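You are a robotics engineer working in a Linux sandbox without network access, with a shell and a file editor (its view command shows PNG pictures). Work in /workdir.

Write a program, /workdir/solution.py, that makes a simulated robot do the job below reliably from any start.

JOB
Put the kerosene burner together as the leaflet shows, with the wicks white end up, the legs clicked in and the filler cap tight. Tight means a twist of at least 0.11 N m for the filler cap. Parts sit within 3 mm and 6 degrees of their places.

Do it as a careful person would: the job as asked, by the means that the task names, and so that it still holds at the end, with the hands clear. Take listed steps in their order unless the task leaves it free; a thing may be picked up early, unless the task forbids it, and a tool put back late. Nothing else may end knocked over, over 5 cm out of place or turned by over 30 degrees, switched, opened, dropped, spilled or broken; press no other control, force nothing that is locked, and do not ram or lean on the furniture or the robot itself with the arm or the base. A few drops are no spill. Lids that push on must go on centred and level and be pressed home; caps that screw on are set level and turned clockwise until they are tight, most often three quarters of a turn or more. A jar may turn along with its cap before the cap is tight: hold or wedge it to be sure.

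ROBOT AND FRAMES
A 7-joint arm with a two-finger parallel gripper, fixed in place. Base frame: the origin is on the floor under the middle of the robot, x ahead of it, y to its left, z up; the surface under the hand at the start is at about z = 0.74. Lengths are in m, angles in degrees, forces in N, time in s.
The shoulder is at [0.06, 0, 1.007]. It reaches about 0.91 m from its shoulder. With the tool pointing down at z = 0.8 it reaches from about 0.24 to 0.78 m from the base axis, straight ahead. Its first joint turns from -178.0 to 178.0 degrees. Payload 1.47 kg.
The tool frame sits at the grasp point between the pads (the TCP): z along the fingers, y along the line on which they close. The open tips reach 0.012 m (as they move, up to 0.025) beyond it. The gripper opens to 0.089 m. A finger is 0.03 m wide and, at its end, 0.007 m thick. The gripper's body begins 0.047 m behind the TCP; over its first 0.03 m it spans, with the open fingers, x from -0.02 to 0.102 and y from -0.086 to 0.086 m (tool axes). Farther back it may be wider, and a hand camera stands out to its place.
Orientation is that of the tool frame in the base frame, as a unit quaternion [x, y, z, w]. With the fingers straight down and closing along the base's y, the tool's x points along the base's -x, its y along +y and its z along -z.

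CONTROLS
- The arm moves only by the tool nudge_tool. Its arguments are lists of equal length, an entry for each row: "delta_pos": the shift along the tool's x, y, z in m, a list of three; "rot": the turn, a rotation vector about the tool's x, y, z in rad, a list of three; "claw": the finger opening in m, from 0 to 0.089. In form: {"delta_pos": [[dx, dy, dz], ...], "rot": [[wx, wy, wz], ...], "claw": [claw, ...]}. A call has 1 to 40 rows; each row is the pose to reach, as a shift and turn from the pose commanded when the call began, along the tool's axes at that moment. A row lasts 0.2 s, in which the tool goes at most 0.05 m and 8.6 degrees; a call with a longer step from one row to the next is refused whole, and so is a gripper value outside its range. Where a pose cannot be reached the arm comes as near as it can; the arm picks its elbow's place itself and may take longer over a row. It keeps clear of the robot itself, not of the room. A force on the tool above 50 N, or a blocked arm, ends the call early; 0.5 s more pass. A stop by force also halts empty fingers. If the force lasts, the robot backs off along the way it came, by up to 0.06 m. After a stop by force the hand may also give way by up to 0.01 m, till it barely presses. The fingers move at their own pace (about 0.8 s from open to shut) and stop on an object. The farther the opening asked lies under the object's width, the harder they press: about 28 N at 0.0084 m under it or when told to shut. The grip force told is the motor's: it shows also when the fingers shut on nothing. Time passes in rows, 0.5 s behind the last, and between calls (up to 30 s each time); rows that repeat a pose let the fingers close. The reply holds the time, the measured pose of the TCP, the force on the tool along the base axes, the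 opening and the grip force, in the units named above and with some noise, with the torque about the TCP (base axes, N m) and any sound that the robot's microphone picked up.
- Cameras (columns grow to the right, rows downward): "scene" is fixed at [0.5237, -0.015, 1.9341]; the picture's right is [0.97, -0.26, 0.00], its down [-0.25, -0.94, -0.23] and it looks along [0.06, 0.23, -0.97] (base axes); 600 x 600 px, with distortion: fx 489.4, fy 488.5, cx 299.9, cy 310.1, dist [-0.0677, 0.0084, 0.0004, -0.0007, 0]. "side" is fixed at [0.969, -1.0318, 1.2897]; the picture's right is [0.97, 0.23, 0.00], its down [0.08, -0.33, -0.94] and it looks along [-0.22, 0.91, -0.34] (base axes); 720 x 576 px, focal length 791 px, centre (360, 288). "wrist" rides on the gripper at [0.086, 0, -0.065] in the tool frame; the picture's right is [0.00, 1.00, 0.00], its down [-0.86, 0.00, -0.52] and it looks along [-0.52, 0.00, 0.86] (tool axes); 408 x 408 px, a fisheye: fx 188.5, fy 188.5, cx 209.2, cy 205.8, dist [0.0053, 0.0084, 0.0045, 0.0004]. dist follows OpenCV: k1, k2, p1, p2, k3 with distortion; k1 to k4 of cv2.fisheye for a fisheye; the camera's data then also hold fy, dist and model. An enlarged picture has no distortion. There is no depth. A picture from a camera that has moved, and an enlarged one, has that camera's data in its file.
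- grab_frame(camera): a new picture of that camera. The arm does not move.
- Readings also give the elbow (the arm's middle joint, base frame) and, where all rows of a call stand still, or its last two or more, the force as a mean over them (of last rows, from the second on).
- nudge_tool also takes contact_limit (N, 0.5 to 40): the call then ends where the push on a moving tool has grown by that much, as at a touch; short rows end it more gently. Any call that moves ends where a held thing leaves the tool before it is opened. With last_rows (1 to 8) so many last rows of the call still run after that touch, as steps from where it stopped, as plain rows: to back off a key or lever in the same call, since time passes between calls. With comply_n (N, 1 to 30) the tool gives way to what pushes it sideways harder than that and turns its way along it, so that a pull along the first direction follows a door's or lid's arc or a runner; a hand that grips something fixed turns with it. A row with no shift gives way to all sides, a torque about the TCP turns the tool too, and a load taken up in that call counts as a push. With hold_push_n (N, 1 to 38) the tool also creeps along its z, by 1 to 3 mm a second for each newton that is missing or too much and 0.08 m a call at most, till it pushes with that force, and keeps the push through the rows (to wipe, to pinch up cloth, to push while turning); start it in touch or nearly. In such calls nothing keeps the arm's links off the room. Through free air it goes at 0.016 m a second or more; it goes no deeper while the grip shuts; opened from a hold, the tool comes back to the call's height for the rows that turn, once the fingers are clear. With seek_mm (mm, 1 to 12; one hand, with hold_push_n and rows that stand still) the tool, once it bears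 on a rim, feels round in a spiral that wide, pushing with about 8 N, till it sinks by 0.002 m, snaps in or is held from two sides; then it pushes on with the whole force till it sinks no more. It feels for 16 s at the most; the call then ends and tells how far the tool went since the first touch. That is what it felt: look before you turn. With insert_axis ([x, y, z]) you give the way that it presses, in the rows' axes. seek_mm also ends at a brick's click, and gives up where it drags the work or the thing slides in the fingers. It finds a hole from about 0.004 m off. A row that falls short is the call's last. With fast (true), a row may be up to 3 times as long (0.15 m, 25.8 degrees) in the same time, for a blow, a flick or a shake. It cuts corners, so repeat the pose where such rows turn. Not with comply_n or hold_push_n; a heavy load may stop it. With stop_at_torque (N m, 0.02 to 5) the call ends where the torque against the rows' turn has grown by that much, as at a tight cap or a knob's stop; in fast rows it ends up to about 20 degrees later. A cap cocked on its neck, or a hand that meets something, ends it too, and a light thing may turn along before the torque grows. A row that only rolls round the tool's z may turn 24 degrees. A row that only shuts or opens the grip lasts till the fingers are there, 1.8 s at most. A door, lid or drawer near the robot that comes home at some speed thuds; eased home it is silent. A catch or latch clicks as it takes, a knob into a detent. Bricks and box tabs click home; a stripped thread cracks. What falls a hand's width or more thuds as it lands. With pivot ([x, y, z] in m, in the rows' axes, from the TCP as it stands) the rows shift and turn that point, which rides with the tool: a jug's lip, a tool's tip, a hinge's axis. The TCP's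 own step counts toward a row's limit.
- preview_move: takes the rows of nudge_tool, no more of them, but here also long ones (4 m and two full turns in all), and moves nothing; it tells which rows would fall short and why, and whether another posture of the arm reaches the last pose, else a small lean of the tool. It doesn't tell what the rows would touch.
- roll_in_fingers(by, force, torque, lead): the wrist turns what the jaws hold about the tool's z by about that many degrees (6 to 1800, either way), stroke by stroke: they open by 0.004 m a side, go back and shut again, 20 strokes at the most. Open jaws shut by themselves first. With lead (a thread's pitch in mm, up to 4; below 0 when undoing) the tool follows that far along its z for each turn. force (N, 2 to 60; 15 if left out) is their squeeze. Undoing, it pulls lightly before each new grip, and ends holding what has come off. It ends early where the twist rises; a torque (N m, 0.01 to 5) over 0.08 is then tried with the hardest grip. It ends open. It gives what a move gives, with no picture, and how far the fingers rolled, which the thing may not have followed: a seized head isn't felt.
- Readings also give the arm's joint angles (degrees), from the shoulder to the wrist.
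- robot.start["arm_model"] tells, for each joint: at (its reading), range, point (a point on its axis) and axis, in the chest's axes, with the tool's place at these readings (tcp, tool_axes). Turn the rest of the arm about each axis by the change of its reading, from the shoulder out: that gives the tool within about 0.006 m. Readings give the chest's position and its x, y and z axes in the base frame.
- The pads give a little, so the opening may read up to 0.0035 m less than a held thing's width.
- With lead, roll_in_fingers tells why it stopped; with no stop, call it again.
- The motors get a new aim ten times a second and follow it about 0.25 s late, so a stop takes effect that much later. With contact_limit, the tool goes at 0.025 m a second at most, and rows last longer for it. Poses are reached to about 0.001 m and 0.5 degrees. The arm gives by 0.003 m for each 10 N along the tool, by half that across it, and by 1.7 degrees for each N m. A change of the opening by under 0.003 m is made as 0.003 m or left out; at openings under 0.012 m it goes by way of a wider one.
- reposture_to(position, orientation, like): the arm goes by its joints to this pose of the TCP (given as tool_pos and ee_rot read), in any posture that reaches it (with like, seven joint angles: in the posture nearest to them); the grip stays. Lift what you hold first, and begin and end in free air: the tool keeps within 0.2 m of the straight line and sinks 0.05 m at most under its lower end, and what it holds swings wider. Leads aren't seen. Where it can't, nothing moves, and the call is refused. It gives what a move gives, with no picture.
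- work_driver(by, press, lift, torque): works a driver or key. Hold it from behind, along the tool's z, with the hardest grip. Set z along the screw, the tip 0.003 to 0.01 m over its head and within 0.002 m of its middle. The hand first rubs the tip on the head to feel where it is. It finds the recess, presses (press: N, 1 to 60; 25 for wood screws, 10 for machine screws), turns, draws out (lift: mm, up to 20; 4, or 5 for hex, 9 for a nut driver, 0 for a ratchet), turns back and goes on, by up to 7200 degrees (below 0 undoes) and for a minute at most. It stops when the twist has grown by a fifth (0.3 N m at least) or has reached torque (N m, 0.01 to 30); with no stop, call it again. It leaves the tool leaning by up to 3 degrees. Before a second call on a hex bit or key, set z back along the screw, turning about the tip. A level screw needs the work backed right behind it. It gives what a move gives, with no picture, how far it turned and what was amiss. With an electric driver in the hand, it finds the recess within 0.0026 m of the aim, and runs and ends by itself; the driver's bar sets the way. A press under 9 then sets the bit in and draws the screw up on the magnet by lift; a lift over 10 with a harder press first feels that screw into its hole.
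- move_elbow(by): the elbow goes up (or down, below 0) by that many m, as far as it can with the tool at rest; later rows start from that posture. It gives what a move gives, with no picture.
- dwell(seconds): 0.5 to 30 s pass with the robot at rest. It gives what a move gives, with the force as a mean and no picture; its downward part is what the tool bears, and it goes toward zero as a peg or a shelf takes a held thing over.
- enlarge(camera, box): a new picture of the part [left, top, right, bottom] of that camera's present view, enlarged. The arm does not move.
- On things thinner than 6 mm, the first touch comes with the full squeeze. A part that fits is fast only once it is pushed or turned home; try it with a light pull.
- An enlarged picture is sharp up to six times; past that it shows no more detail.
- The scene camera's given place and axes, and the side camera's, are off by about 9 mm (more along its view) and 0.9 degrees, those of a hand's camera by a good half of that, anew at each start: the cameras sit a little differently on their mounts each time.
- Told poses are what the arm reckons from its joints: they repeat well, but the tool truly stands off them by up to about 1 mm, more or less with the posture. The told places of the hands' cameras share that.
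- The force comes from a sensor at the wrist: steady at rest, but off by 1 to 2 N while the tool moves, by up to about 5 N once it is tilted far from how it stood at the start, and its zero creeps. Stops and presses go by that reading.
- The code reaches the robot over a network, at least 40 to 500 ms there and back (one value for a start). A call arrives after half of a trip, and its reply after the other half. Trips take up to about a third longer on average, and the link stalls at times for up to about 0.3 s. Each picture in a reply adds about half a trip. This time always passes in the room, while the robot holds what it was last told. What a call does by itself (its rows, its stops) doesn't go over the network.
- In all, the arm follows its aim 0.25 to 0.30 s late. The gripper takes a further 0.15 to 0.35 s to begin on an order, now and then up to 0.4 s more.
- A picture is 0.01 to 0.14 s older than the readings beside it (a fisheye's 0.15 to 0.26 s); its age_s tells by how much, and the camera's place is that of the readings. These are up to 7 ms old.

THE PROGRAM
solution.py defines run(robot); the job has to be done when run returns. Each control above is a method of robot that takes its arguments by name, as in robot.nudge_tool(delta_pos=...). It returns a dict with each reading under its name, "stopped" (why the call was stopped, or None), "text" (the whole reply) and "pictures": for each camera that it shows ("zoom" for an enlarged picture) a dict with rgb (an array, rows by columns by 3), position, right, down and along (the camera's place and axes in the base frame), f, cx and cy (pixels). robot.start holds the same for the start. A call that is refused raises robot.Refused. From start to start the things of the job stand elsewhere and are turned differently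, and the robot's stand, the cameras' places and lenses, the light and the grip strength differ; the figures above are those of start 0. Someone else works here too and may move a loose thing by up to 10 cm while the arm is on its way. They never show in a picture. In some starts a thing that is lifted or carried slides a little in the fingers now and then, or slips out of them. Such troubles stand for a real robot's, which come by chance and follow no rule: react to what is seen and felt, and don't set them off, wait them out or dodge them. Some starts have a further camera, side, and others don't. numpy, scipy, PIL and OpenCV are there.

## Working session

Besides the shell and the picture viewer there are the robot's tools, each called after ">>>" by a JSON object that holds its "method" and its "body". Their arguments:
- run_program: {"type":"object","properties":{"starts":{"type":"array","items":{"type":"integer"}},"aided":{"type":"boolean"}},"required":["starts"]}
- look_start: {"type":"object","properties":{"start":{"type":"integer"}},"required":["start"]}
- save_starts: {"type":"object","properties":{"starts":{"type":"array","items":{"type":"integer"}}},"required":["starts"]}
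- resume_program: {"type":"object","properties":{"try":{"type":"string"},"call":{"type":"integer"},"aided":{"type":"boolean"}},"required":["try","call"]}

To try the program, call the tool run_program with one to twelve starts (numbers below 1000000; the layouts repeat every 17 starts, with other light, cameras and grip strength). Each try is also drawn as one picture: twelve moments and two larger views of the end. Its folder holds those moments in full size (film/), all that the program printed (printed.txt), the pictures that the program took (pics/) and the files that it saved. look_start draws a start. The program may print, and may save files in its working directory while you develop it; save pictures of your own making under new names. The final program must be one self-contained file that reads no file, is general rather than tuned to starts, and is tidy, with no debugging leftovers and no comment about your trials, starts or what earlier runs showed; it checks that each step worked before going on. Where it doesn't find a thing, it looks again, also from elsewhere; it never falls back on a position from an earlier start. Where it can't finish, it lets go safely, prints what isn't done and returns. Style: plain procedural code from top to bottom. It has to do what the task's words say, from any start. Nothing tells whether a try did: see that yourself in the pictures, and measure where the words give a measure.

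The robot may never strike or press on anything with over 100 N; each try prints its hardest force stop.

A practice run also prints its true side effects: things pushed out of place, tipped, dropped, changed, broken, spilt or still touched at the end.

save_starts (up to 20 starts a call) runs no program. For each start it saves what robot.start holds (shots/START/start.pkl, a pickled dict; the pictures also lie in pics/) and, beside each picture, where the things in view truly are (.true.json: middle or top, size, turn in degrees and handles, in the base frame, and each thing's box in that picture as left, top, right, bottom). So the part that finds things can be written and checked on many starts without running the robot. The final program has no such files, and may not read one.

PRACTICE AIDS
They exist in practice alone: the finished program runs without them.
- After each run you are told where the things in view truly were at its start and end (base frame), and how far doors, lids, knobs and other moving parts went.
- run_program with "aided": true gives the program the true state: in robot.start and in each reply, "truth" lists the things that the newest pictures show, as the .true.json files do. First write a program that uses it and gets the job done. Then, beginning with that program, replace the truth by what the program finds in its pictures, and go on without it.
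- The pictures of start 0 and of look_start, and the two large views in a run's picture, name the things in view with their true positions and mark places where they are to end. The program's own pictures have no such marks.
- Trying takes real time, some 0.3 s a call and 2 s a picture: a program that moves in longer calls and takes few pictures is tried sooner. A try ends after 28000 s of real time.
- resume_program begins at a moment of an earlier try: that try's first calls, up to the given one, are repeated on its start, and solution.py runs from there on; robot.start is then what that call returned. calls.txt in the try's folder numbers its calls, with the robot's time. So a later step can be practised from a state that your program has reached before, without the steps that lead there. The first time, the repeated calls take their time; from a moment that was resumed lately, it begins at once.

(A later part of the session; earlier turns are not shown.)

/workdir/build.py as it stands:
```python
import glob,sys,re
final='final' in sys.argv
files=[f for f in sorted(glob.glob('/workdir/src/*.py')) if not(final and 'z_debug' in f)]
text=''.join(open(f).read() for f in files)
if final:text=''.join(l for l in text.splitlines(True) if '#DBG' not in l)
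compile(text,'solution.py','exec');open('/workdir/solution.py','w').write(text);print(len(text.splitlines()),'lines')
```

```bash
cd /workdir; python3 build.py; cat src/a_head.py src/b_shapes.py
```

```text
1794 lines
"""Puts the kerosene burner together in the leaflet's order.

The scene camera gives the rough places. The hand camera, calibrated on the tank,
measures each part on the table, in the fingers and on its seat by fitting the
part's outline to the picture. Lengths are in m, angles in rad, poses are 4 x 4.
"""
import pickle, os  #DBG
from functools import lru_cache
from types import SimpleNamespace as Bag

import cv2
import numpy as np
from scipy.optimize import least_squares
from scipy.spatial.transform import Rotation

DEG = np.pi / 180
UP = np.array([0.0, 0.0, 1.0])
SHOULDER = np.array([0.06, 0.0, 1.007])
TABLE_HEIGHT = 0.74

S = Bag()  # the robot and all that is known of the room; filled by run()


class Mishap(Exception):
    """A step did not go as meant and has to be begun again."""


# ---------------------------------------------------------------- geometry

def turn(vector):
    return Rotation.from_rotvec(vector).as_matrix()


def turn_vector(axes):
    return Rotation.from_matrix(axes).as_rotvec()


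def pose(position=(0, 0, 0), axes=np.eye(3)):
    matrix = np.eye(4)
    matrix[:3, :3], matrix[:3, 3] = axes, position
    return matrix


def upright(x, y, z, yaw=0.0):
    return pose((x, y, z), turn(yaw * UP))


def raised(frame, by):
    return pose(frame[:3, 3] + by * UP, frame[:3, :3])


def carry_points(frame, points):
    return np.asarray(points) @ frame[:3, :3].T + frame[:3, 3]


def inverse(frame):
    return np.linalg.inv(frame)


def wrap(angle):
    return (angle + np.pi) % (2 * np.pi) - np.pi


def polar(radius, angle):
    return radius * np.cos(angle), radius * np.sin(angle)


def bearing(point):
    return np.arctan2(point[1] - SHOULDER[1], point[0] - SHOULDER[0])


def yaw_of(frame):
    return np.arctan2(frame[1, 0], frame[0, 0])


def tilt_of(frame):
    return np.arccos(np.clip(frame[2, 2], -1, 1))


def apart(first, second):
    """Distance between two poses, seen from above."""
    return np.linalg.norm(first[:2, 3] - second[:2, 3])


def slid(old, new):
    """The old pose, shifted and turned on the table as far as the new one is."""
    spin = turn_vector(new[:3, :3] @ old[:3, :3].T)[2]
    return pose((*new[:2, 3], old[2, 3]), turn(spin * UP) @ old[:3, :3])


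def circle(radius, count, x=0.0, y=0.0, z=0.0):
    dx, dy = polar(radius, (np.arange(count) + 0.5) * 2 * np.pi / count)
    return np.column_stack([x + dx, y + dy, np.full(count, z)])


# ---------------------------------------------------------------- the things
# Each shape has its origin in the middle of its foot.
#   drums:  solid bodies (x, y, inner radius, outer radius, low, high)
#   rims:   circular edges (x, y, z, radius, half width of a thin wall or 0)
#   flanks: outlines of cylinders (x, y, radius, low, high)
#   bars:   straight edges (from, to)
#   marks:  what to expect in a picture (feature, points, weight); enough: the score that counts as seen
#   skin:   the colours of its surface (feature, points)
#   foot:   how high it stands over the table in its holder

HOLES = [polar(0.0345, 60 * k * DEG) for k in range(6)]
SOCKETS = [polar(0.097, (90 + 120 * k) * DEG) for k in range(3)]
NECK = polar(0.095, -73 * DEG)
FINS = [(30 + 120 * k) * DEG for k in range(3)]
HOLDER_TOP = 0.019


def shape(drums, marks, enough, rims=(), flanks=(), bars=(), skin=(), foot=0.0, yaws=(0.0,), grid=0.002):
    drums = np.array(drums, float)
    return Bag(drums=drums, rims=rims, flanks=flanks, bars=bars, marks=marks, enough=enough, skin=skin,
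               foot=foot, yaws=yaws, grid=grid, height=drums[:, 5].max(),
               radius=(np.hypot(drums[:, 0], drums[:, 1]) + drums[:, 3]).max())


def spots(places, z):
    return np.array([(x, y, z) for x, y in places])


def axis_points(low, high, count):
    return np.linspace(low * UP, high * UP, count)


def sleeve(radius, low, high):
    return np.concatenate([circle(radius, 12, z=z) for z in np.linspace(low, high, 8)])


def tube_shape(inner, outer, height):
    middle, count = (inner + outer) / 2, int(outer * 1200)
    return shape(
        drums=[(0, 0, inner, outer, 0, height)],
        rims=[(0, 0, height, middle, (outer - inner) / 2), (0, 0, 0, inner, 0), (0, 0, 0, outer, 0)],
        flanks=[(0, 0, outer, 0.004, height - 0.004)],
        marks=[('ridge', circle(middle, count, z=height), 1.0),
               ('ridge', circle(middle - 0.007, count // 2, z=height), -0.5),
               ('dark', circle(middle, count // 2, z=height / 2), 0.6),
               ('dark', circle(middle + 0.022, count // 2, z=height / 2), -0.4)],
        enough=0.5, grid=0.0015)


def tank_shape():
    steps = [(0.0191, 0.097), (0.0427, 0.090), (0.0544, 0.084), (0.064, 0.078), (0.1112, 0.058)]
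    rod = [polar(r, 240 * DEG) for r in (0.075, 0.09, 0.105)]
    return shape(
        drums=[(0, 0, 0, r, 0, z) for r, z in steps + [(0.1205, 0.046)]]
        + [(x, y, 0, 0.0105, 0.058, 0.075) for x, y in SOCKETS]
        + [(*NECK, 0, 0.0111, 0.058, 0.078), (*polar(0.123, 240 * DEG), 0, 0.012, 0.058, 0.082)],
        rims=[(0, 0, z, r, 0) for r, z in steps[:4]] + [(0, 0, 0.046, 0.1207, 0)]
        + [(x, y, 0.090, 0.008, 0) for x, y in HOLES]
        + [(x, y, 0.075, r, 0) for x, y in SOCKETS for r in (0.0105, 0.0071)]
        + [(*NECK, 0.078, r, 0) for r in (0.0111, 0.0083)],
        marks=[('blue', circle(0.114, 24, z=0.055), 1.0), ('blue', circle(0.082, 12, z=0.058), 0.5),
               ('blue', circle(0.058, 18, z=0.08), -1.0), ('blue', circle(0.128, 24, z=0.046), -0.5),
               ('fitting', circle(0.0097, 8, *NECK, z=0.078), 0.5), ('blue', spots(rod, 0.07), -0.1),
               ('pit', spots(HOLES, 0.088), 0.2), ('pit', spots(SOCKETS, 0.074), 0.2)],
        enough=1.0, yaws=np.arange(0, 360, 3) * DEG)


def ring_shape():
    bars = []
    for angle in FINS:
        along, across = np.array([*polar(1, angle), 0]), np.array([*polar(0.003, angle + 90 * DEG), 0])
        bars += [(0.046 * along + side + 0.032 * UP, 0.104 * along + side + 0.032 * UP)
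                 for side in (across, -across)]
    tips = [polar(r, angle) for angle in FINS for r in (0.048, 0.056, 0.064)]
    return shape(
        drums=[(0, 0, 0.0736, 0.1117, 0.006, 0.012)]
        + [(*polar(r, angle), 0, 0.0035, 0.012, 0.032) for angle in FINS for r in np.arange(0.045, 0.106, 0.01)],
        rims=[(0, 0, 0.012, 0.1117, 0), (0, 0, 0.012, 0.0736, 0)] + [(x, y, 0.012, 0.0045, 0) for x, y in SOCKETS],
        bars=bars,
        marks=[('grey', circle(0.107, 18, z=0.012), 0.5), ('grey', circle(0.078, 18, z=0.012), 0.5),
               ('wood', circle(0.118, 18, z=0.01), 0.4), ('wood', circle(0.067, 18, z=0.01), 0.4),
               ('grey', spots(tips, 0.028), 0.3)],
        enough=1.45, yaws=np.arange(0, 120, 3) * DEG)


SHAPES = {
    'tank': tank_shape(),
    'cap': shape(
        drums=[(0, 0, 0, 0.015, 0, 0.016)],
        rims=[(0, 0, 0.0155, 0.0146, 0), (0, 0, 0, 0.015, 0)], flanks=[(0, 0, 0.015, 0.002, 0.014)],
        marks=[('red', circle(0.011, 12, z=0.016), 1.0), ('red', circle(0.021, 12, z=0.012), -0.7)], enough=0.5),
    'wick': shape(
        drums=[(0, 0, 0, 0.0059, 0, 0.046), (0, 0, 0, 0.005, 0.046, 0.055)],
        rims=[(0, 0, 0.055, 0.004, 0), (0, 0, 0.046, 0.0054, 0), (0, 0, 0.001, 0.0057, 0)],
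        flanks=[(0, 0, 0.0059, 0.003, 0.045), (0, 0, 0.0052, 0.048, 0.052)],
        marks=[('white', circle(0.002, 4, z=0.053), 1.0), ('white', circle(0.013, 8, z=0.051), -1.0),
               ('brass', axis_points(0.02, 0.04, 3), 0.5), ('cool', circle(0.014, 8, z=0.016), -0.5)],
        skin=[('brass', sleeve(0.0059, 0.003, 0.043)), ('pale', sleeve(0.005, 0.049, 0.055))],
        enough=0.6, foot=0.004, grid=0.0015),
    'inner': tube_shape(0.0227, 0.0239, 0.070),
    'outer': tube_shape(0.0451, 0.0464, 0.076),
    'spreader': shape(
        drums=[(0, 0, 0, 0.031, 0.006, 0.0085), (0, 0, 0, 0.007, 0.0085, 0.023)],
        rims=[(0, 0, 0.0085, 0.031, 0), (0, 0, 0.0222, 0.0066, 0)], flanks=[(0, 0, 0.007, 0.012, 0.021)],
        marks=[('yellow', circle(0.027, 16, z=0.009), 0.7), ('yellow', circle(0.015, 8, z=0.01), 0.3),
               ('yellow', circle(0.036, 16, z=0.008), -0.7)], enough=0.55),
    'jacket': tube_shape(0.0576, 0.0589, 0.096),
    'leg': shape(
        drums=[(0, 0, 0, 0.005, 0, 0.0133), (0, 0, 0, 0.0075, 0.0133, 0.1233), (0, 0, 0, 0.0039, 0.1233, 0.13),
               (0, 0, 0, 0.002, 0.13, 0.135)],
        rims=[(0, 0, 0.1233, 0.0075, 0), (0, 0, 0.1233, 0.0039, 0), (0, 0, 0.0133, 0.0075, 0)],
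        flanks=[(0, 0, 0.0075, 0.016, 0.121), (0, 0, 0.005, 0.003, 0.012), (0, 0, 0.0039, 0.125, 0.129)],
        marks=[('cool', axis_points(0.016, 0.11, 8), 1.0), ('blue', circle(0.0058, 6, z=0.1233), 0.6),
               ('blue', circle(0.013, 8, z=0.1233), -0.6), ('cool', circle(0.014, 8, z=0.014), -1.0)],
        skin=[('pale', sleeve(0.0075, 0.016, 0.12)), ('white', sleeve(0.005, 0.002, 0.01))],
        enough=0.65, foot=0.006, grid=0.0015),
    'ring': ring_shape(),
}


def lying_shape(kind, colour, ends=()):
    """How a fallen part looks. The origin is on the table under its middle, and x points to its top end."""
    half, radius = SHAPES[kind].height / 2, SHAPES[kind].radius
    wide, long, rows = 1.12 * radius + 0.005, half + 0.005, np.linspace(-0.85 * half, 0.85 * half, 5)
    body = [(x, y * radius, z * radius) for x in rows for y, z in ((-0.7, 1.2), (0, 1.9), (0.7, 1.2))]
    beside = [(x, y, radius) for x in rows for y in (-wide, wide)]
    beyond = [(x, y * radius, z * radius) for x in (-long, long) for y in (-0.4, 0.4) for z in (0, 1.9)]
    marks = [(colour, body, 1.0), (colour, beside, -0.7), (colour, beyond, -0.5), ('wood', beside + beyond, 0.4)]
    marks += [('white', [(x, 0, radius)], 0.2) for x in ends]
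    return Bag(marks=[(name, np.array(points), weight) for name, points, weight in marks],
               yaws=np.arange(0, 360 if ends else 180, 6) * DEG, foot=0.0, grid=0.003, radius=max(radius, 0.008))


LYING = {'wick': lying_shape('wick', 'yellow', [0.023]), 'leg': lying_shape('leg', 'blue', [-0.061]),
         **{kind: lying_shape(kind, 'grey') for kind in ('inner', 'outer', 'jacket')}}

# The leaflet's board: origin in the middle of its lower edge, x along it, leaning towards +y.
BOARD_HALF, BOARD_BACK, BOARD_TOP = 0.21, 0.14, 0.265
BOARD = Bag(
    marks=[('grey', np.linspace((-0.2, 0.005, 0.01), (0.2, 0.005, 0.01), 12), 1.0),
           ('wood', np.linspace((-0.2, -0.012, 0), (0.2, -0.012, 0), 12), 1.0),
           ('white', np.linspace((-0.2, 0.01, 0.02), (-0.2, 0.12, 0.23), 6), 0.5),
           ('white', np.linspace((0.2, 0.01, 0.02), (0.2, 0.12, 0.23), 6), 0.5),
           ('wood', spots([(-0.225, 0), (0.225, 0)], 0), 0.4),
           ('print', np.array([(x, 0.53 * z, z) for x in np.linspace(-0.16, 0.16, 5) for z in (0.04, 0.1, 0.16)]), 1.5)],
    yaws=np.arange(-150, -29, 2) * DEG, foot=0.0, grid=0.006, radius=0.2)

NAMES = {'tank': 'kerosene tank', 'cap': 'filler cap', 'wick': 'wick', 'inner': 'inner flame tube',
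         'outer': 'outer flame tube', 'spreader': 'flame spreader', 'jacket': 'burner jacket',
         'leg': 'burner leg', 'ring': 'pot ring'}
COUNTS = {'spreader': 1, 'cap': 1, 'ring': 1, 'jacket': 1, 'outer': 1, 'inner': 1, 'leg': 3, 'wick': 6}


def tip_depth(opening):
    """How far the finger tips stand out beyond the TCP."""
    return np.sqrt(0.055 ** 2 - (opening / 2 - 0.009) ** 2) - 0.030


def hand_boxes(opening):
    """Fingers, links and body as boxes (low corner, high corner) in the tool frame; the pads come first."""
    tip, half = tip_depth(opening), opening / 2
    boxes = []
    for wide, inner, outer, back, front in [
            (0.0155, half, half + 0.007, tip - 0.04, tip),
            (0.009, half + 0.007, half + 0.013, tip - 0.04, tip - 0.006),
            (0.015, half, half + 0.02, tip - 0.055, tip - 0.036),
            (0.015, half * 0.6, 0.053 + 0.75 * half, -0.09, tip - 0.055)]:
        boxes += [((-wide, inner, back), (wide, outer, front)), ((-wide, -outer, back), (wide, -inner, front))]
    return np.array(boxes + [((-0.025, -0.052, -0.09), (0.025, 0.052, -0.047)),
                             ((-0.052, -0.052, -0.16), (0.04, 0.052, -0.08))])
```

```bash
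cd /workdir; cat src/c_vision.py
```

```text
# ---------------------------------------------------------------- pictures

TINTS = {'wood': (0, 0), 'grey': (-0.27, 0.32), 'blue': (-0.6, 0.7), 'yellow': (-0.03, -0.62), 'red': (0.52, 0.3)}


def view_of(picture, tool=None, opening=0.0):
    """A pinhole view. With a tool pose it is the hand camera's, corrected for how that sits on its mount."""
    axes = turn(turn_vector(np.column_stack([picture['right'], picture['down'], picture['along']])))
    view = Bag(told=pose(picture['position'], axes), f=picture['f'], tool=tool, opening=opening, maps={},
               centre=np.array([picture['cx'], picture['cy']]) - 0.5,
               image=cv2.GaussianBlur(picture['rgb'].astype(np.float32), (0, 0), 0.8))
    view.tones = 20 * np.sqrt(view.image + 10)
    view.frame = view.told if tool is None else view.told @ S.mount
    return view


def project(view, points, frame=None):
    frame = view.frame if frame is None else frame
    local = (points - frame[:3, 3]) @ frame[:3, :3]
    depth = np.maximum(local[:, 2], 0.01)
    return local[:, :2] / depth[:, None] * view.f + view.centre, depth


def tints(image):
    """Red over green, blue over green and lightness, all as logarithms."""
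    log = np.log(image + 4)
    return np.dstack([log[..., 0] - log[..., 1], log[..., 2] - log[..., 1], log.mean(axis=2)])


def table_tint(view):
    tint = tints(view.image[::3, ::3]).reshape(-1, 3)
    warmth = tint[:, 0] - tint[:, 1]
    wood = tint[(warmth > 0.35) & (warmth < 0.85) & (tint[:, 0] > 0.08)]
    return np.median(wood, axis=0) if len(wood) > 50 else np.array([0.27, -0.3, 4.5])


def feature(view, name, pixels_per_mm=1.0):
    """How much each pixel looks like a colour or a small feature, from 0 to 1."""
    def lens(mm):
        return cv2.getStructuringElement(cv2.MORPH_ELLIPSE, (2 * int(mm * pixels_per_mm / 2 + 1) + 1,) * 2)

    maps = view.maps
    if not maps:
        base = table_tint(view)
        if view.tool is not None and S.hand_tint is not None:
            base[:2] = S.hand_tint
        tint = tints(view.image) - base.astype(np.float32)
        misfit = np.array([(tint[..., 0] - a) ** 2 + (tint[..., 1] - b) ** 2 for a, b in TINTS.values()])
        likeness = np.exp((misfit.min(axis=0) - misfit) / 0.06)
        maps.update(zip(TINTS, likeness / likeness.sum(axis=0)), light=np.ascontiguousarray(tint[..., 2]))
        maps['dark'] = np.clip(-maps['light'] / 0.6, 0, 1) * (1 - maps['blue'])
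        maps['white'] = maps['grey'] * np.clip((maps['light'] + 0.6) / 0.6, 0, 1)
        maps['cool'] = np.clip(tint[..., 1] / 0.5, 0, 1)
        maps['brass'] = np.clip(-tint[..., 1] / 0.3, 0, 1)
        maps['pale'] = np.clip(tint[..., 1] / 0.2, 0, 1)
        maps['fitting'] = np.clip(maps['yellow'] + maps['red'] + maps['wood'] * 0.7, 0, 1)
    if name == 'ridge' and name not in maps:
        maps[name] = np.clip(cv2.morphologyEx(np.log(view.image[..., 2] + 10), cv2.MORPH_TOPHAT, lens(4)) / 0.2, 0, 1)
    if name in ('pit', 'print') and name not in maps:
        maps['pit'] = np.clip(cv2.morphologyEx(maps['light'], cv2.MORPH_BLACKHAT, lens(16)) / 0.5, 0, 1)
        maps['print'] = cv2.blur(maps['pit'] * (1 - maps['wood']), lens(30).shape) * 2
    return maps[name]


def silhouette(view, points):
    mask = np.zeros(view.image.shape[:2], np.uint8)
    pixels = np.clip(project(view, points)[0], -5000, 5000)
    cv2.fillConvexPoly(mask, cv2.convexHull(pixels.astype(np.int32)), 1)
    return mask


def scan(view, model, middle, span, count=1, free=None, yaws=None):
    """The best (score, pose) pairs of a thing that stands on the table within span of middle."""
    scale = view.f / np.linalg.norm(view.frame[:3, 3] - (middle[0], middle[1], S.table + 0.05)) / 1000
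    grid, half = model.grid, int(span / model.grid)
    pad = int(max(np.hypot(p[:, 0], p[:, 1]).max() for _, p, _ in model.marks) / grid) + 2
    side, corner = 2 * half + 1, np.array(middle[:2]) - (half + pad) * grid
    lens = np.array([[view.f, 0, view.centre[0]], [0, view.f, view.centre[1]], [0, 0, 1]]) @ view.frame[:3, :3].T
    layers = {}
    for name, points, _ in model.marks:
        image = cv2.GaussianBlur(feature(view, name, scale), (0, 0), max(0.3, 400 * grid * scale))
        if free is not None:
            image = image * free
        for z in set(points[:, 2]):
            origin = np.array([*corner, S.table + model.foot + z]) - view.frame[:3, 3]
            plane = lens @ np.column_stack([(grid, 0, 0), (0, grid, 0), origin])
            layers[name, z] = cv2.warpPerspective(image, plane, (side + 2 * pad,) * 2,
                                                  flags=cv2.INTER_LINEAR | cv2.WARP_INVERSE_MAP)
    best, best_yaw = np.full((side, side), -9, np.float32), np.zeros((side, side), np.float32)
    for yaw in model.yaws if yaws is None else yaws:
        score = np.zeros((side, side), np.float32)
        for name, points, weight in model.marks:
            cells = np.rint(points @ turn(yaw * UP)[:2].T / grid).astype(int) + pad
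            score += np.float32(weight / len(points)) * sum(
                layers[name, z][j:j + side, i:i + side] for (i, j), z in zip(cells, points[:, 2]))
        best_yaw[score > best] = yaw
        best = np.maximum(best, score)
    best[np.hypot(*np.mgrid[-half:half + 1, -half:half + 1]) > half] = -9
    found = []
    for _ in range(count):
        j, i = np.unravel_index(best.argmax(), best.shape)
        x, y = corner + (np.array([i, j]) + pad) * grid
        found.append((float(best[j, i]), upright(x, y, S.table + model.foot, float(best_yaw[j, i]))))
        cv2.circle(best, (int(i), int(j)), int(min(0.02, 2.5 * model.radius) / grid), -9, -1)
    return found


def hull_points(kind, frame):
    return carry_points(frame, np.concatenate([circle(outer + 0.004, 16, x, y, z)
                                               for x, y, _, outer, low, high in SHAPES[kind].drums
                                               for z in (low, high)]))


def board_points(frame):
    return carry_points(frame, [(side * (BOARD_HALF + 0.015), y, z) for side in (-1, 1) for y, z in
                                ((-0.008, 0), (BOARD_BACK + 0.02, 0), (BOARD_BACK, BOARD_TOP + 0.02))])


def stitch(tiles):
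    """One picture out of enlarged parts of the same camera's view."""
    f = min(tile['f'] for tile in tiles)
    corners = np.array([(np.array(edge) - (tile['cx'], tile['cy'])) * f / tile['f']
                        for tile in tiles for edge in ((0, 0), tile['rgb'].shape[1::-1])])
    centre, size = -corners.min(axis=0), np.ptp(corners, axis=0).astype(int)
    whole = np.zeros((size[1], size[0], 3), np.uint8)
    for tile in tiles:
        k = f / tile['f']
        shift = centre - 0.5 - k * (np.array([tile['cx'], tile['cy']]) - 0.5)
        cv2.warpAffine(tile['rgb'], np.array([[k, 0, shift[0]], [0, k, shift[1]]]), whole.shape[1::-1], whole,
                       cv2.INTER_CUBIC, cv2.BORDER_TRANSPARENT)
    return dict(tiles[0], rgb=whole, f=f, cx=centre[0], cy=centre[1])


def coarse(model, grid):
    return Bag(**dict(vars(model), grid=grid))


def cluster(found, count):
    """The best count of the (score, pose) pairs that stand together in one holder."""
    groups = [[pair for pair in found if apart(pair[1], frame) < 0.11][:count] for _, frame in found]
    return max(groups, key=lambda group: sum(score for score, _ in group), default=[])


def read_overview(view, middle, counts, yaws):
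    """The tank, the leaflet and the loose parts, as (kind, pose) pairs, that a view of the whole table shows."""
    tank = scan(view, coarse(SHAPES['tank'], 0.006), middle, 0.6, yaws=[0])[0][1]
    score, tank = scan(view, SHAPES['tank'], tank[:2, 3], 0.02, yaws=yaws)[0]
    if score < SHAPES['tank'].enough:
        return None, None, []
    free = 1 - silhouette(view, hull_points('tank', tank))
    board = scan(view, BOARD, tank[:2, 3], 0.6, 1, free, BOARD.yaws + bearing(tank[:2, 3]))[0][1]
    free &= 1 - silhouette(view, board_points(board))
    things = []
    for kind, count in counts.items():
        found = scan(view, SHAPES[kind], tank[:2, 3], 0.68, 2 * count, free) if count else []
        for score, frame in cluster(found, count):
            if score > 0.6 * SHAPES[kind].enough:
                things.append((kind, frame))
                free &= 1 - silhouette(view, hull_points(kind, frame))
    return tank, board, things


# ---------------------------------------------------------------- outlines

def outline(kind, frame, view):
    """Points on a thing's edges, their directions and wall half widths, in the thing's own frame."""
    model, eye = SHAPES[kind], (inverse(frame) @ view.frame)[:3, 3]
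    points, directions, walls = [], [], []

    def add(where, along, wall=0.0):
        points.append(where)
        directions.append(np.broadcast_to(along, where.shape))
        walls.append(np.full(len(where), wall))

    for x, y, z, radius, wall in model.rims:
        count = int(np.clip(radius * 1800, 20, 90))
        add(circle(radius, count, x, y, z), np.cross(UP, circle(1, count)), wall)
    for x, y, radius, low, high in model.flanks:
        spread = np.arccos(min(1, radius / max(1e-6, np.hypot(eye[0] - x, eye[1] - y))))
        for side in (spread, -spread) if spread > 0.3 else ():
            dx, dy = polar(radius, np.arctan2(eye[1] - y, eye[0] - x) + side)
            add(axis_points(low, high, int((high - low) / 0.009) + 2) + (x + dx, y + dy, 0), UP)
    for start, end in model.bars:
        add(np.linspace(start, end, 14), (end - start) / np.linalg.norm(end - start))
    return np.concatenate(points), np.concatenate(directions), np.concatenate(walls)


def hidden(points, view, things):
    """Which points the fingers or the given (kind, pose) pairs cover in a view."""
    def slab(start, ray, low, high):
        ray = np.where(abs(ray) < 1e-9, 1e-9, ray)
        first, second = (low - start) / ray, (high - start) / ray
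        return np.minimum(first, second), np.maximum(first, second)

    covered = np.zeros(len(points), bool)
    for kind, frame in things:
        start = carry_points(inverse(frame), points)[:, None]
        ray = carry_points(inverse(frame), view.frame[:3, 3]) - start
        x, y, inner, outer, low, high = SHAPES[kind].drums.T
        dx, dy = start[..., 0] - x, start[..., 1] - y
        speed = ray[..., 0] ** 2 + ray[..., 1] ** 2 + 1e-12
        nearest = -(dx * ray[..., 0] + dy * ray[..., 1]) / speed
        miss = dx ** 2 + dy ** 2 - nearest ** 2 * speed
        body = np.sqrt(np.maximum((outer - 0.0003) ** 2 - miss, 0) / speed)
        bore = np.sqrt(np.maximum((inner + 0.0008) ** 2 - miss, 0) / speed) * (inner > 0)
        enter, leave = slab(start[..., 2], ray[..., 2], low + 0.0004, high - 0.0012)
        enter = np.maximum(np.maximum(enter, nearest - body), 0)
        leave = np.minimum(np.minimum(leave, nearest + body), 1)
        covered |= ((enter < leave) & ((enter < nearest - bore) | (leave > nearest + bore))).any(axis=1)
    if view.tool is not None:
        start = carry_points(inverse(view.tool), points)[:, None]
        ray = carry_points(inverse(view.tool), view.frame[:3, 3]) - start
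        boxes = hand_boxes(view.opening)
        enter, leave = slab(start, ray, boxes[:, 0] - 0.001, boxes[:, 1] + 0.001)
        covered |= (np.maximum(enter.max(axis=2), 0) < np.minimum(leave.min(axis=2), 1)).any(axis=1)
    return covered


def edges_in_sight(view, kind, frame, others, floor):
    """The outline points that a view should show: own place, pixel, normal, wall half width, pixels per m."""
    local, directions, walls = outline(kind, frame, view)
    points = carry_points(frame, local)
    pixels, depth = project(view, points)
    along = project(view, points + directions @ frame[:3, :3].T * 1e-4)[0] - pixels
    normal = along[:, ::-1] * (1, -1) / (np.linalg.norm(along, axis=1, keepdims=True) + 1e-12)
    keep = (pixels > 5).all(axis=1) & (pixels < np.array(view.image.shape[1::-1]) - 6).all(axis=1)
    keep &= (points[:, 2] > floor) & ~hidden(points, view, [(kind, frame), *others])
    return local[keep], pixels[keep], normal[keep], walls[keep], view.f / depth[keep]


def sample(view, where):
    where = where.astype(np.float32)
    return cv2.remap(view.tones, where[..., 0], where[..., 1], cv2.INTER_CUBIC, borderMode=cv2.BORDER_REPLICATE)


def colour_match(view, kind, frame, others, floor):
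    """How well the colours on a thing's surface agree with a view, from 0 to 1."""
    shares = []
    for name, local in SHAPES[kind].skin:
        points = carry_points(frame, local)
        points = points[(points[:, 2] > floor) & ~hidden(points, view, [(kind, frame), *others])]
        if len(points) > 2:
            pixels = project(view, points)[0].astype(np.float32)
            shares.append(cv2.remap(feature(view, name), pixels[:, :1], pixels[:, 1:], cv2.INTER_LINEAR).mean())
    return float(min(shares, default=1.0))


def lattice(*ranges):
    """Every combination of the values for each of the three shifts and three turns."""
    return np.stack(np.meshgrid(*ranges), axis=-1).reshape(-1, 6).astype(float)


def search(view, kind, frame, changes, others, basis, floor):
    """Tries small changes of a pose, along and about the axes of basis; gives the few that lie best on edges."""
    local, _, normal, walls, scale = edges_in_sight(view, kind, frame, others, floor)
    if len(local) < 8:
        return []
    arms = carry_points(inverse(basis) @ frame, local)
    moved = arms @ turn(changes[:, 3:]).transpose(0, 2, 1) + changes[:, None, :3]
    pixels = project(view, carry_points(basis, moved.reshape(-1, 3)))[0].reshape(len(changes), -1, 2)
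    across = normal * np.maximum(1.2 + (walls > 0), (0.0004 + walls) * scale)[:, None]
    before, after = sample(view, pixels - across), sample(view, pixels + across)
    strength = np.linalg.norm(after - before, axis=2)
    if walls.any():
        crest = sample(view, pixels[:, walls > 0])
        rise = ((crest - before[:, walls > 0]) * (crest - after[:, walls > 0])).sum(axis=2)
        strength[:, walls > 0] = np.sqrt(np.maximum(rise, 0))
    merit, found = (strength / (strength + 12)).mean(axis=1), []
    for _ in range(3):
        best = merit.argmax()
        found.append(basis @ pose(changes[best, :3], turn(changes[best, 3:])) @ inverse(basis) @ frame)
        merit[np.linalg.norm(moved - moved[best], axis=2).max(axis=1) < 0.0018] = 0
    return found


def match_edges(view, kind, frame, others, reach, floor=0.0):
    """Seeks the picture's edge within reach (m) of each outline point that should be in sight."""
    local, pixels, normal, walls, scale = edges_in_sight(view, kind, frame, others, floor)
    if len(local) < 8:
        return None
    step = max(0.5, np.median(scale) * 0.00012)
    window = np.maximum(reach * scale, 2.0)[:, None]
    wall = np.rint(np.maximum(walls * scale, 1.4) / step).astype(int) * (walls > 0)
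    half = int(window.max() / step) + wall.max() + 3
    offsets = np.arange(-half, half + 1) * step
    where = pixels[:, None] + normal[:, None] * offsets[:, None]
    aside = normal[:, None, ::-1] * (3 * step, -3 * step)
    slope = np.gradient(sum(sample(view, where + k * aside) for k in (-1, 0, 1)), axis=1) * 2 / 3
    rows, columns = np.arange(len(pixels))[:, None], np.arange(len(offsets))
    product = (slope[rows, np.maximum(columns - wall[:, None], 0)]
               * slope[rows, np.minimum(columns + wall[:, None], len(offsets) - 1)]).sum(axis=2)
    strength = np.sqrt(np.maximum(np.where(wall[:, None] > 0, -product, product), 0))
    left, middle, right = strength[:, :-2], strength[:, 1:-1], strength[:, 2:]
    offsets = offsets[1:-1]
    merit = (np.minimum(middle, 25) * ((middle > left) & (middle >= right) & (abs(offsets) <= window))
             * np.exp(-1.2 * (offsets / window) ** 2))
    pick = (rows[:, 0], merit.argmax(axis=1))
    bend = np.minimum(left[pick] - 2 * middle[pick] + right[pick], -1e-6)
    offset = offsets[pick[1]] + step * np.clip(0.5 * (left[pick] - right[pick]) / bend, -0.5, 0.5)
    found = (merit[pick] > 0) & (middle[pick] > 3.5)
    close = found & (abs(offset) < np.maximum(0.8, 0.0004 * scale))
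    return Bag(local=local[found], pixel=(pixels + normal * offset[:, None])[found], normal=normal[found],
               weight=np.minimum(middle[pick][found] / 10, 1), support=close.sum() / (len(pixels) + 4))


def edge_misfit(view, match, frame, camera=None):
    """Distances (m) between the matched edges and the outline, and how they grow as its points move."""
    camera = view.frame if camera is None else camera
    pixels, depth = project(view, carry_points(frame, match.local), camera)
    misfit = ((pixels - match.pixel) * match.normal).sum(axis=1) * depth / view.f
    lean = ((pixels - view.centre) * match.normal).sum(axis=1) / view.f
    return misfit, np.column_stack([match.normal, -lean]) @ camera[:3, :3].T


STANDING = (0.01, 0.01, 0.0004, 0.002, 0.002, 0.2)
NEARBY = lattice(*[np.arange(-10.2, 10.3, 0.6) / 1000] * 2, 0, 0, 0, 0)


def fit(views, kind, frame, others=(), freedom=STANDING, basis=None, floor=0.0):
    """Moves a thing's pose on to its edges in the views; gives the pose and how well edges and colours agree, up to 1.

    freedom tells how far it may shift along and turn about the axes of basis (by default its own).
    """
    start, change, freedom = frame, np.zeros(6), np.array(freedom)
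    basis = frame if basis is None else basis
    for window in (*np.geomspace(0.0016, 0.0008, 4), None):
        matches = [match_edges(view, kind, frame, others, window or 0.0008, floor) for view in views]
        if any(match is None or len(match.local) < 6 for match in matches):
            return frame, 0.0
        for _ in range(3 if window else 0):
            stiffness, pull = np.diag(freedom ** -2.0), change / freedom ** 2
            for view, match in zip(views, matches):
                misfit, gradient = edge_misfit(view, match, frame)
                gradient = gradient @ basis[:3, :3]
                arm = carry_points(inverse(basis) @ frame, match.local) - change[:3]
                jacobian = np.hstack([gradient, np.cross(arm, gradient)])
                weight = match.weight / (1 + (4 * misfit / window) ** 2) / 0.0005 ** 2
                stiffness += jacobian.T @ (jacobian * weight[:, None])
                pull += jacobian.T @ (weight * misfit)
            change -= np.linalg.solve(stiffness, pull)
            frame = basis @ pose(change[:3], turn(change[3:])) @ inverse(basis) @ start
    return frame, np.mean([match.support * min(1, 2 * colour_match(view, kind, frame, others, floor))
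                           for view, match in zip(views, matches)])


def locate(view, kind, frame, changes, others=(), freedom=STANDING, basis=None, floor=0.0, doubt=0.05):
    """The best fit at a pose or near it; one away from the pose has to be better by doubt."""
    basis = frame if basis is None else basis
    best = fit([view], kind, frame, others, freedom, basis, floor)
    bar = best[1] + doubt
    for start in search(view, kind, frame, changes, others, basis, floor):
        option = fit([view], kind, start, others, freedom, start @ inverse(frame) @ basis, floor)
        if option[1] > bar:
            best, bar = option, option[1]
    return best


PITCHES = np.radians([-36, -27, -18, -9, 9, 18, 27, 36])
PROPPED = (0.003, 0.003, 0.003, 1e-4, 0.06, 0.06)


def fit_lying(views, kind, rough, others):
    """The best (pose, agreement) of a part that lies about at a scanned place, flat or propped up at one end."""
    half, radius = SHAPES[kind].height / 2, SHAPES[kind].radius
    rod, reach = SHAPES[kind].foot > 0, max(0.006, radius / 5)
    sight_line = views[0].frame[:3, 3] - rough[:3, 3] - radius * UP
    changes = lattice(*[np.linspace(-reach, reach, 15)] * 2, 0, 0, 0, np.linspace(-1, 1, 11) * (5 if rod else 15) * DEG)
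    stances = [(0, 0)] + [(0, HOLDER_TOP), *((pitch, half * np.sin(abs(pitch))) for pitch in PITCHES)] * rod
    best, bar = (rough, 0.0), 0.0
    for view in views if rod else ():
        view.tones = tints(view.image) * np.float32((80, 80, 10))  # colour alone tells a rod from its shadow
    for pitch, rise in stances:
        for yaw in yaw_of(rough), yaw_of(rough) + np.pi:
            basis = upright(*(rough[:3, 3] + radius * UP + sight_line * rise / sight_line[2]), yaw)
            frame = basis @ pose(axes=turn((0, 90 * DEG - pitch, 0))) @ pose(-half * UP)
            found = locate(views[0], kind, frame, changes, others, STANDING, basis, doubt=0)[0]
            basis, freedom = found @ inverse(frame) @ basis, STANDING
            if rise:
                lifts = lattice(0, 0, np.arange(-6, 6.1) / 1000, 0, np.arange(-5, 5.1) * DEG, 0)
                found, freedom = [*search(views[1], kind, found, lifts, others, basis, 0.0), found][0], PROPPED
            found, support = fit(views, kind, found, others, freedom, basis)
            if support - 0.08 * (rise > 0) > bar:
                best, bar = (found, support), support - 0.08 * (rise > 0)
    return best


def calibrate(views, tanks):
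    """Finds how the hand camera sits, and the tank, from its apparent pose in each of several views."""
    def unpack(x):
        return pose(x[:3], turn(x[3:6])), upright(*x[6:])

    def residuals(x):
        mount, tank = unpack(x)
        misfits = [edge_misfit(view, match, tank, view.told @ mount)[0] * np.sqrt(match.weight)
                   for view, match in zip(views, matches) if match]
        return np.concatenate(misfits + [x[:6] * (0.03, 0.03, 0.03, 0.01, 0.01, 0.01)])

    x = np.array([0, 0, 0, 0, 0, 0, *np.median([tank[:3, 3] for tank in tanks], axis=0), yaw_of(tanks[0])])
    for window, spread in ((0.001, 0.003), (0.002, 0.0005), (0.0012, 0.0003), (0.0008, 0.0002)):
        matches = [match_edges(view, 'tank', tank, (), window) for view, tank in zip(views, tanks)]
        x = least_squares(residuals, x, loss='cauchy', f_scale=spread, x_scale=0.001, max_nfev=15).x
        mount, tank = unpack(x)
        tanks = [tank] * len(views)
        for view in views:
            view.frame = view.told @ mount
    matches = [match_edges(view, 'tank', tank, (), 0.0008) for view in views]
    return mount, tank, [match.support if match else 0.0 for match in matches]
```

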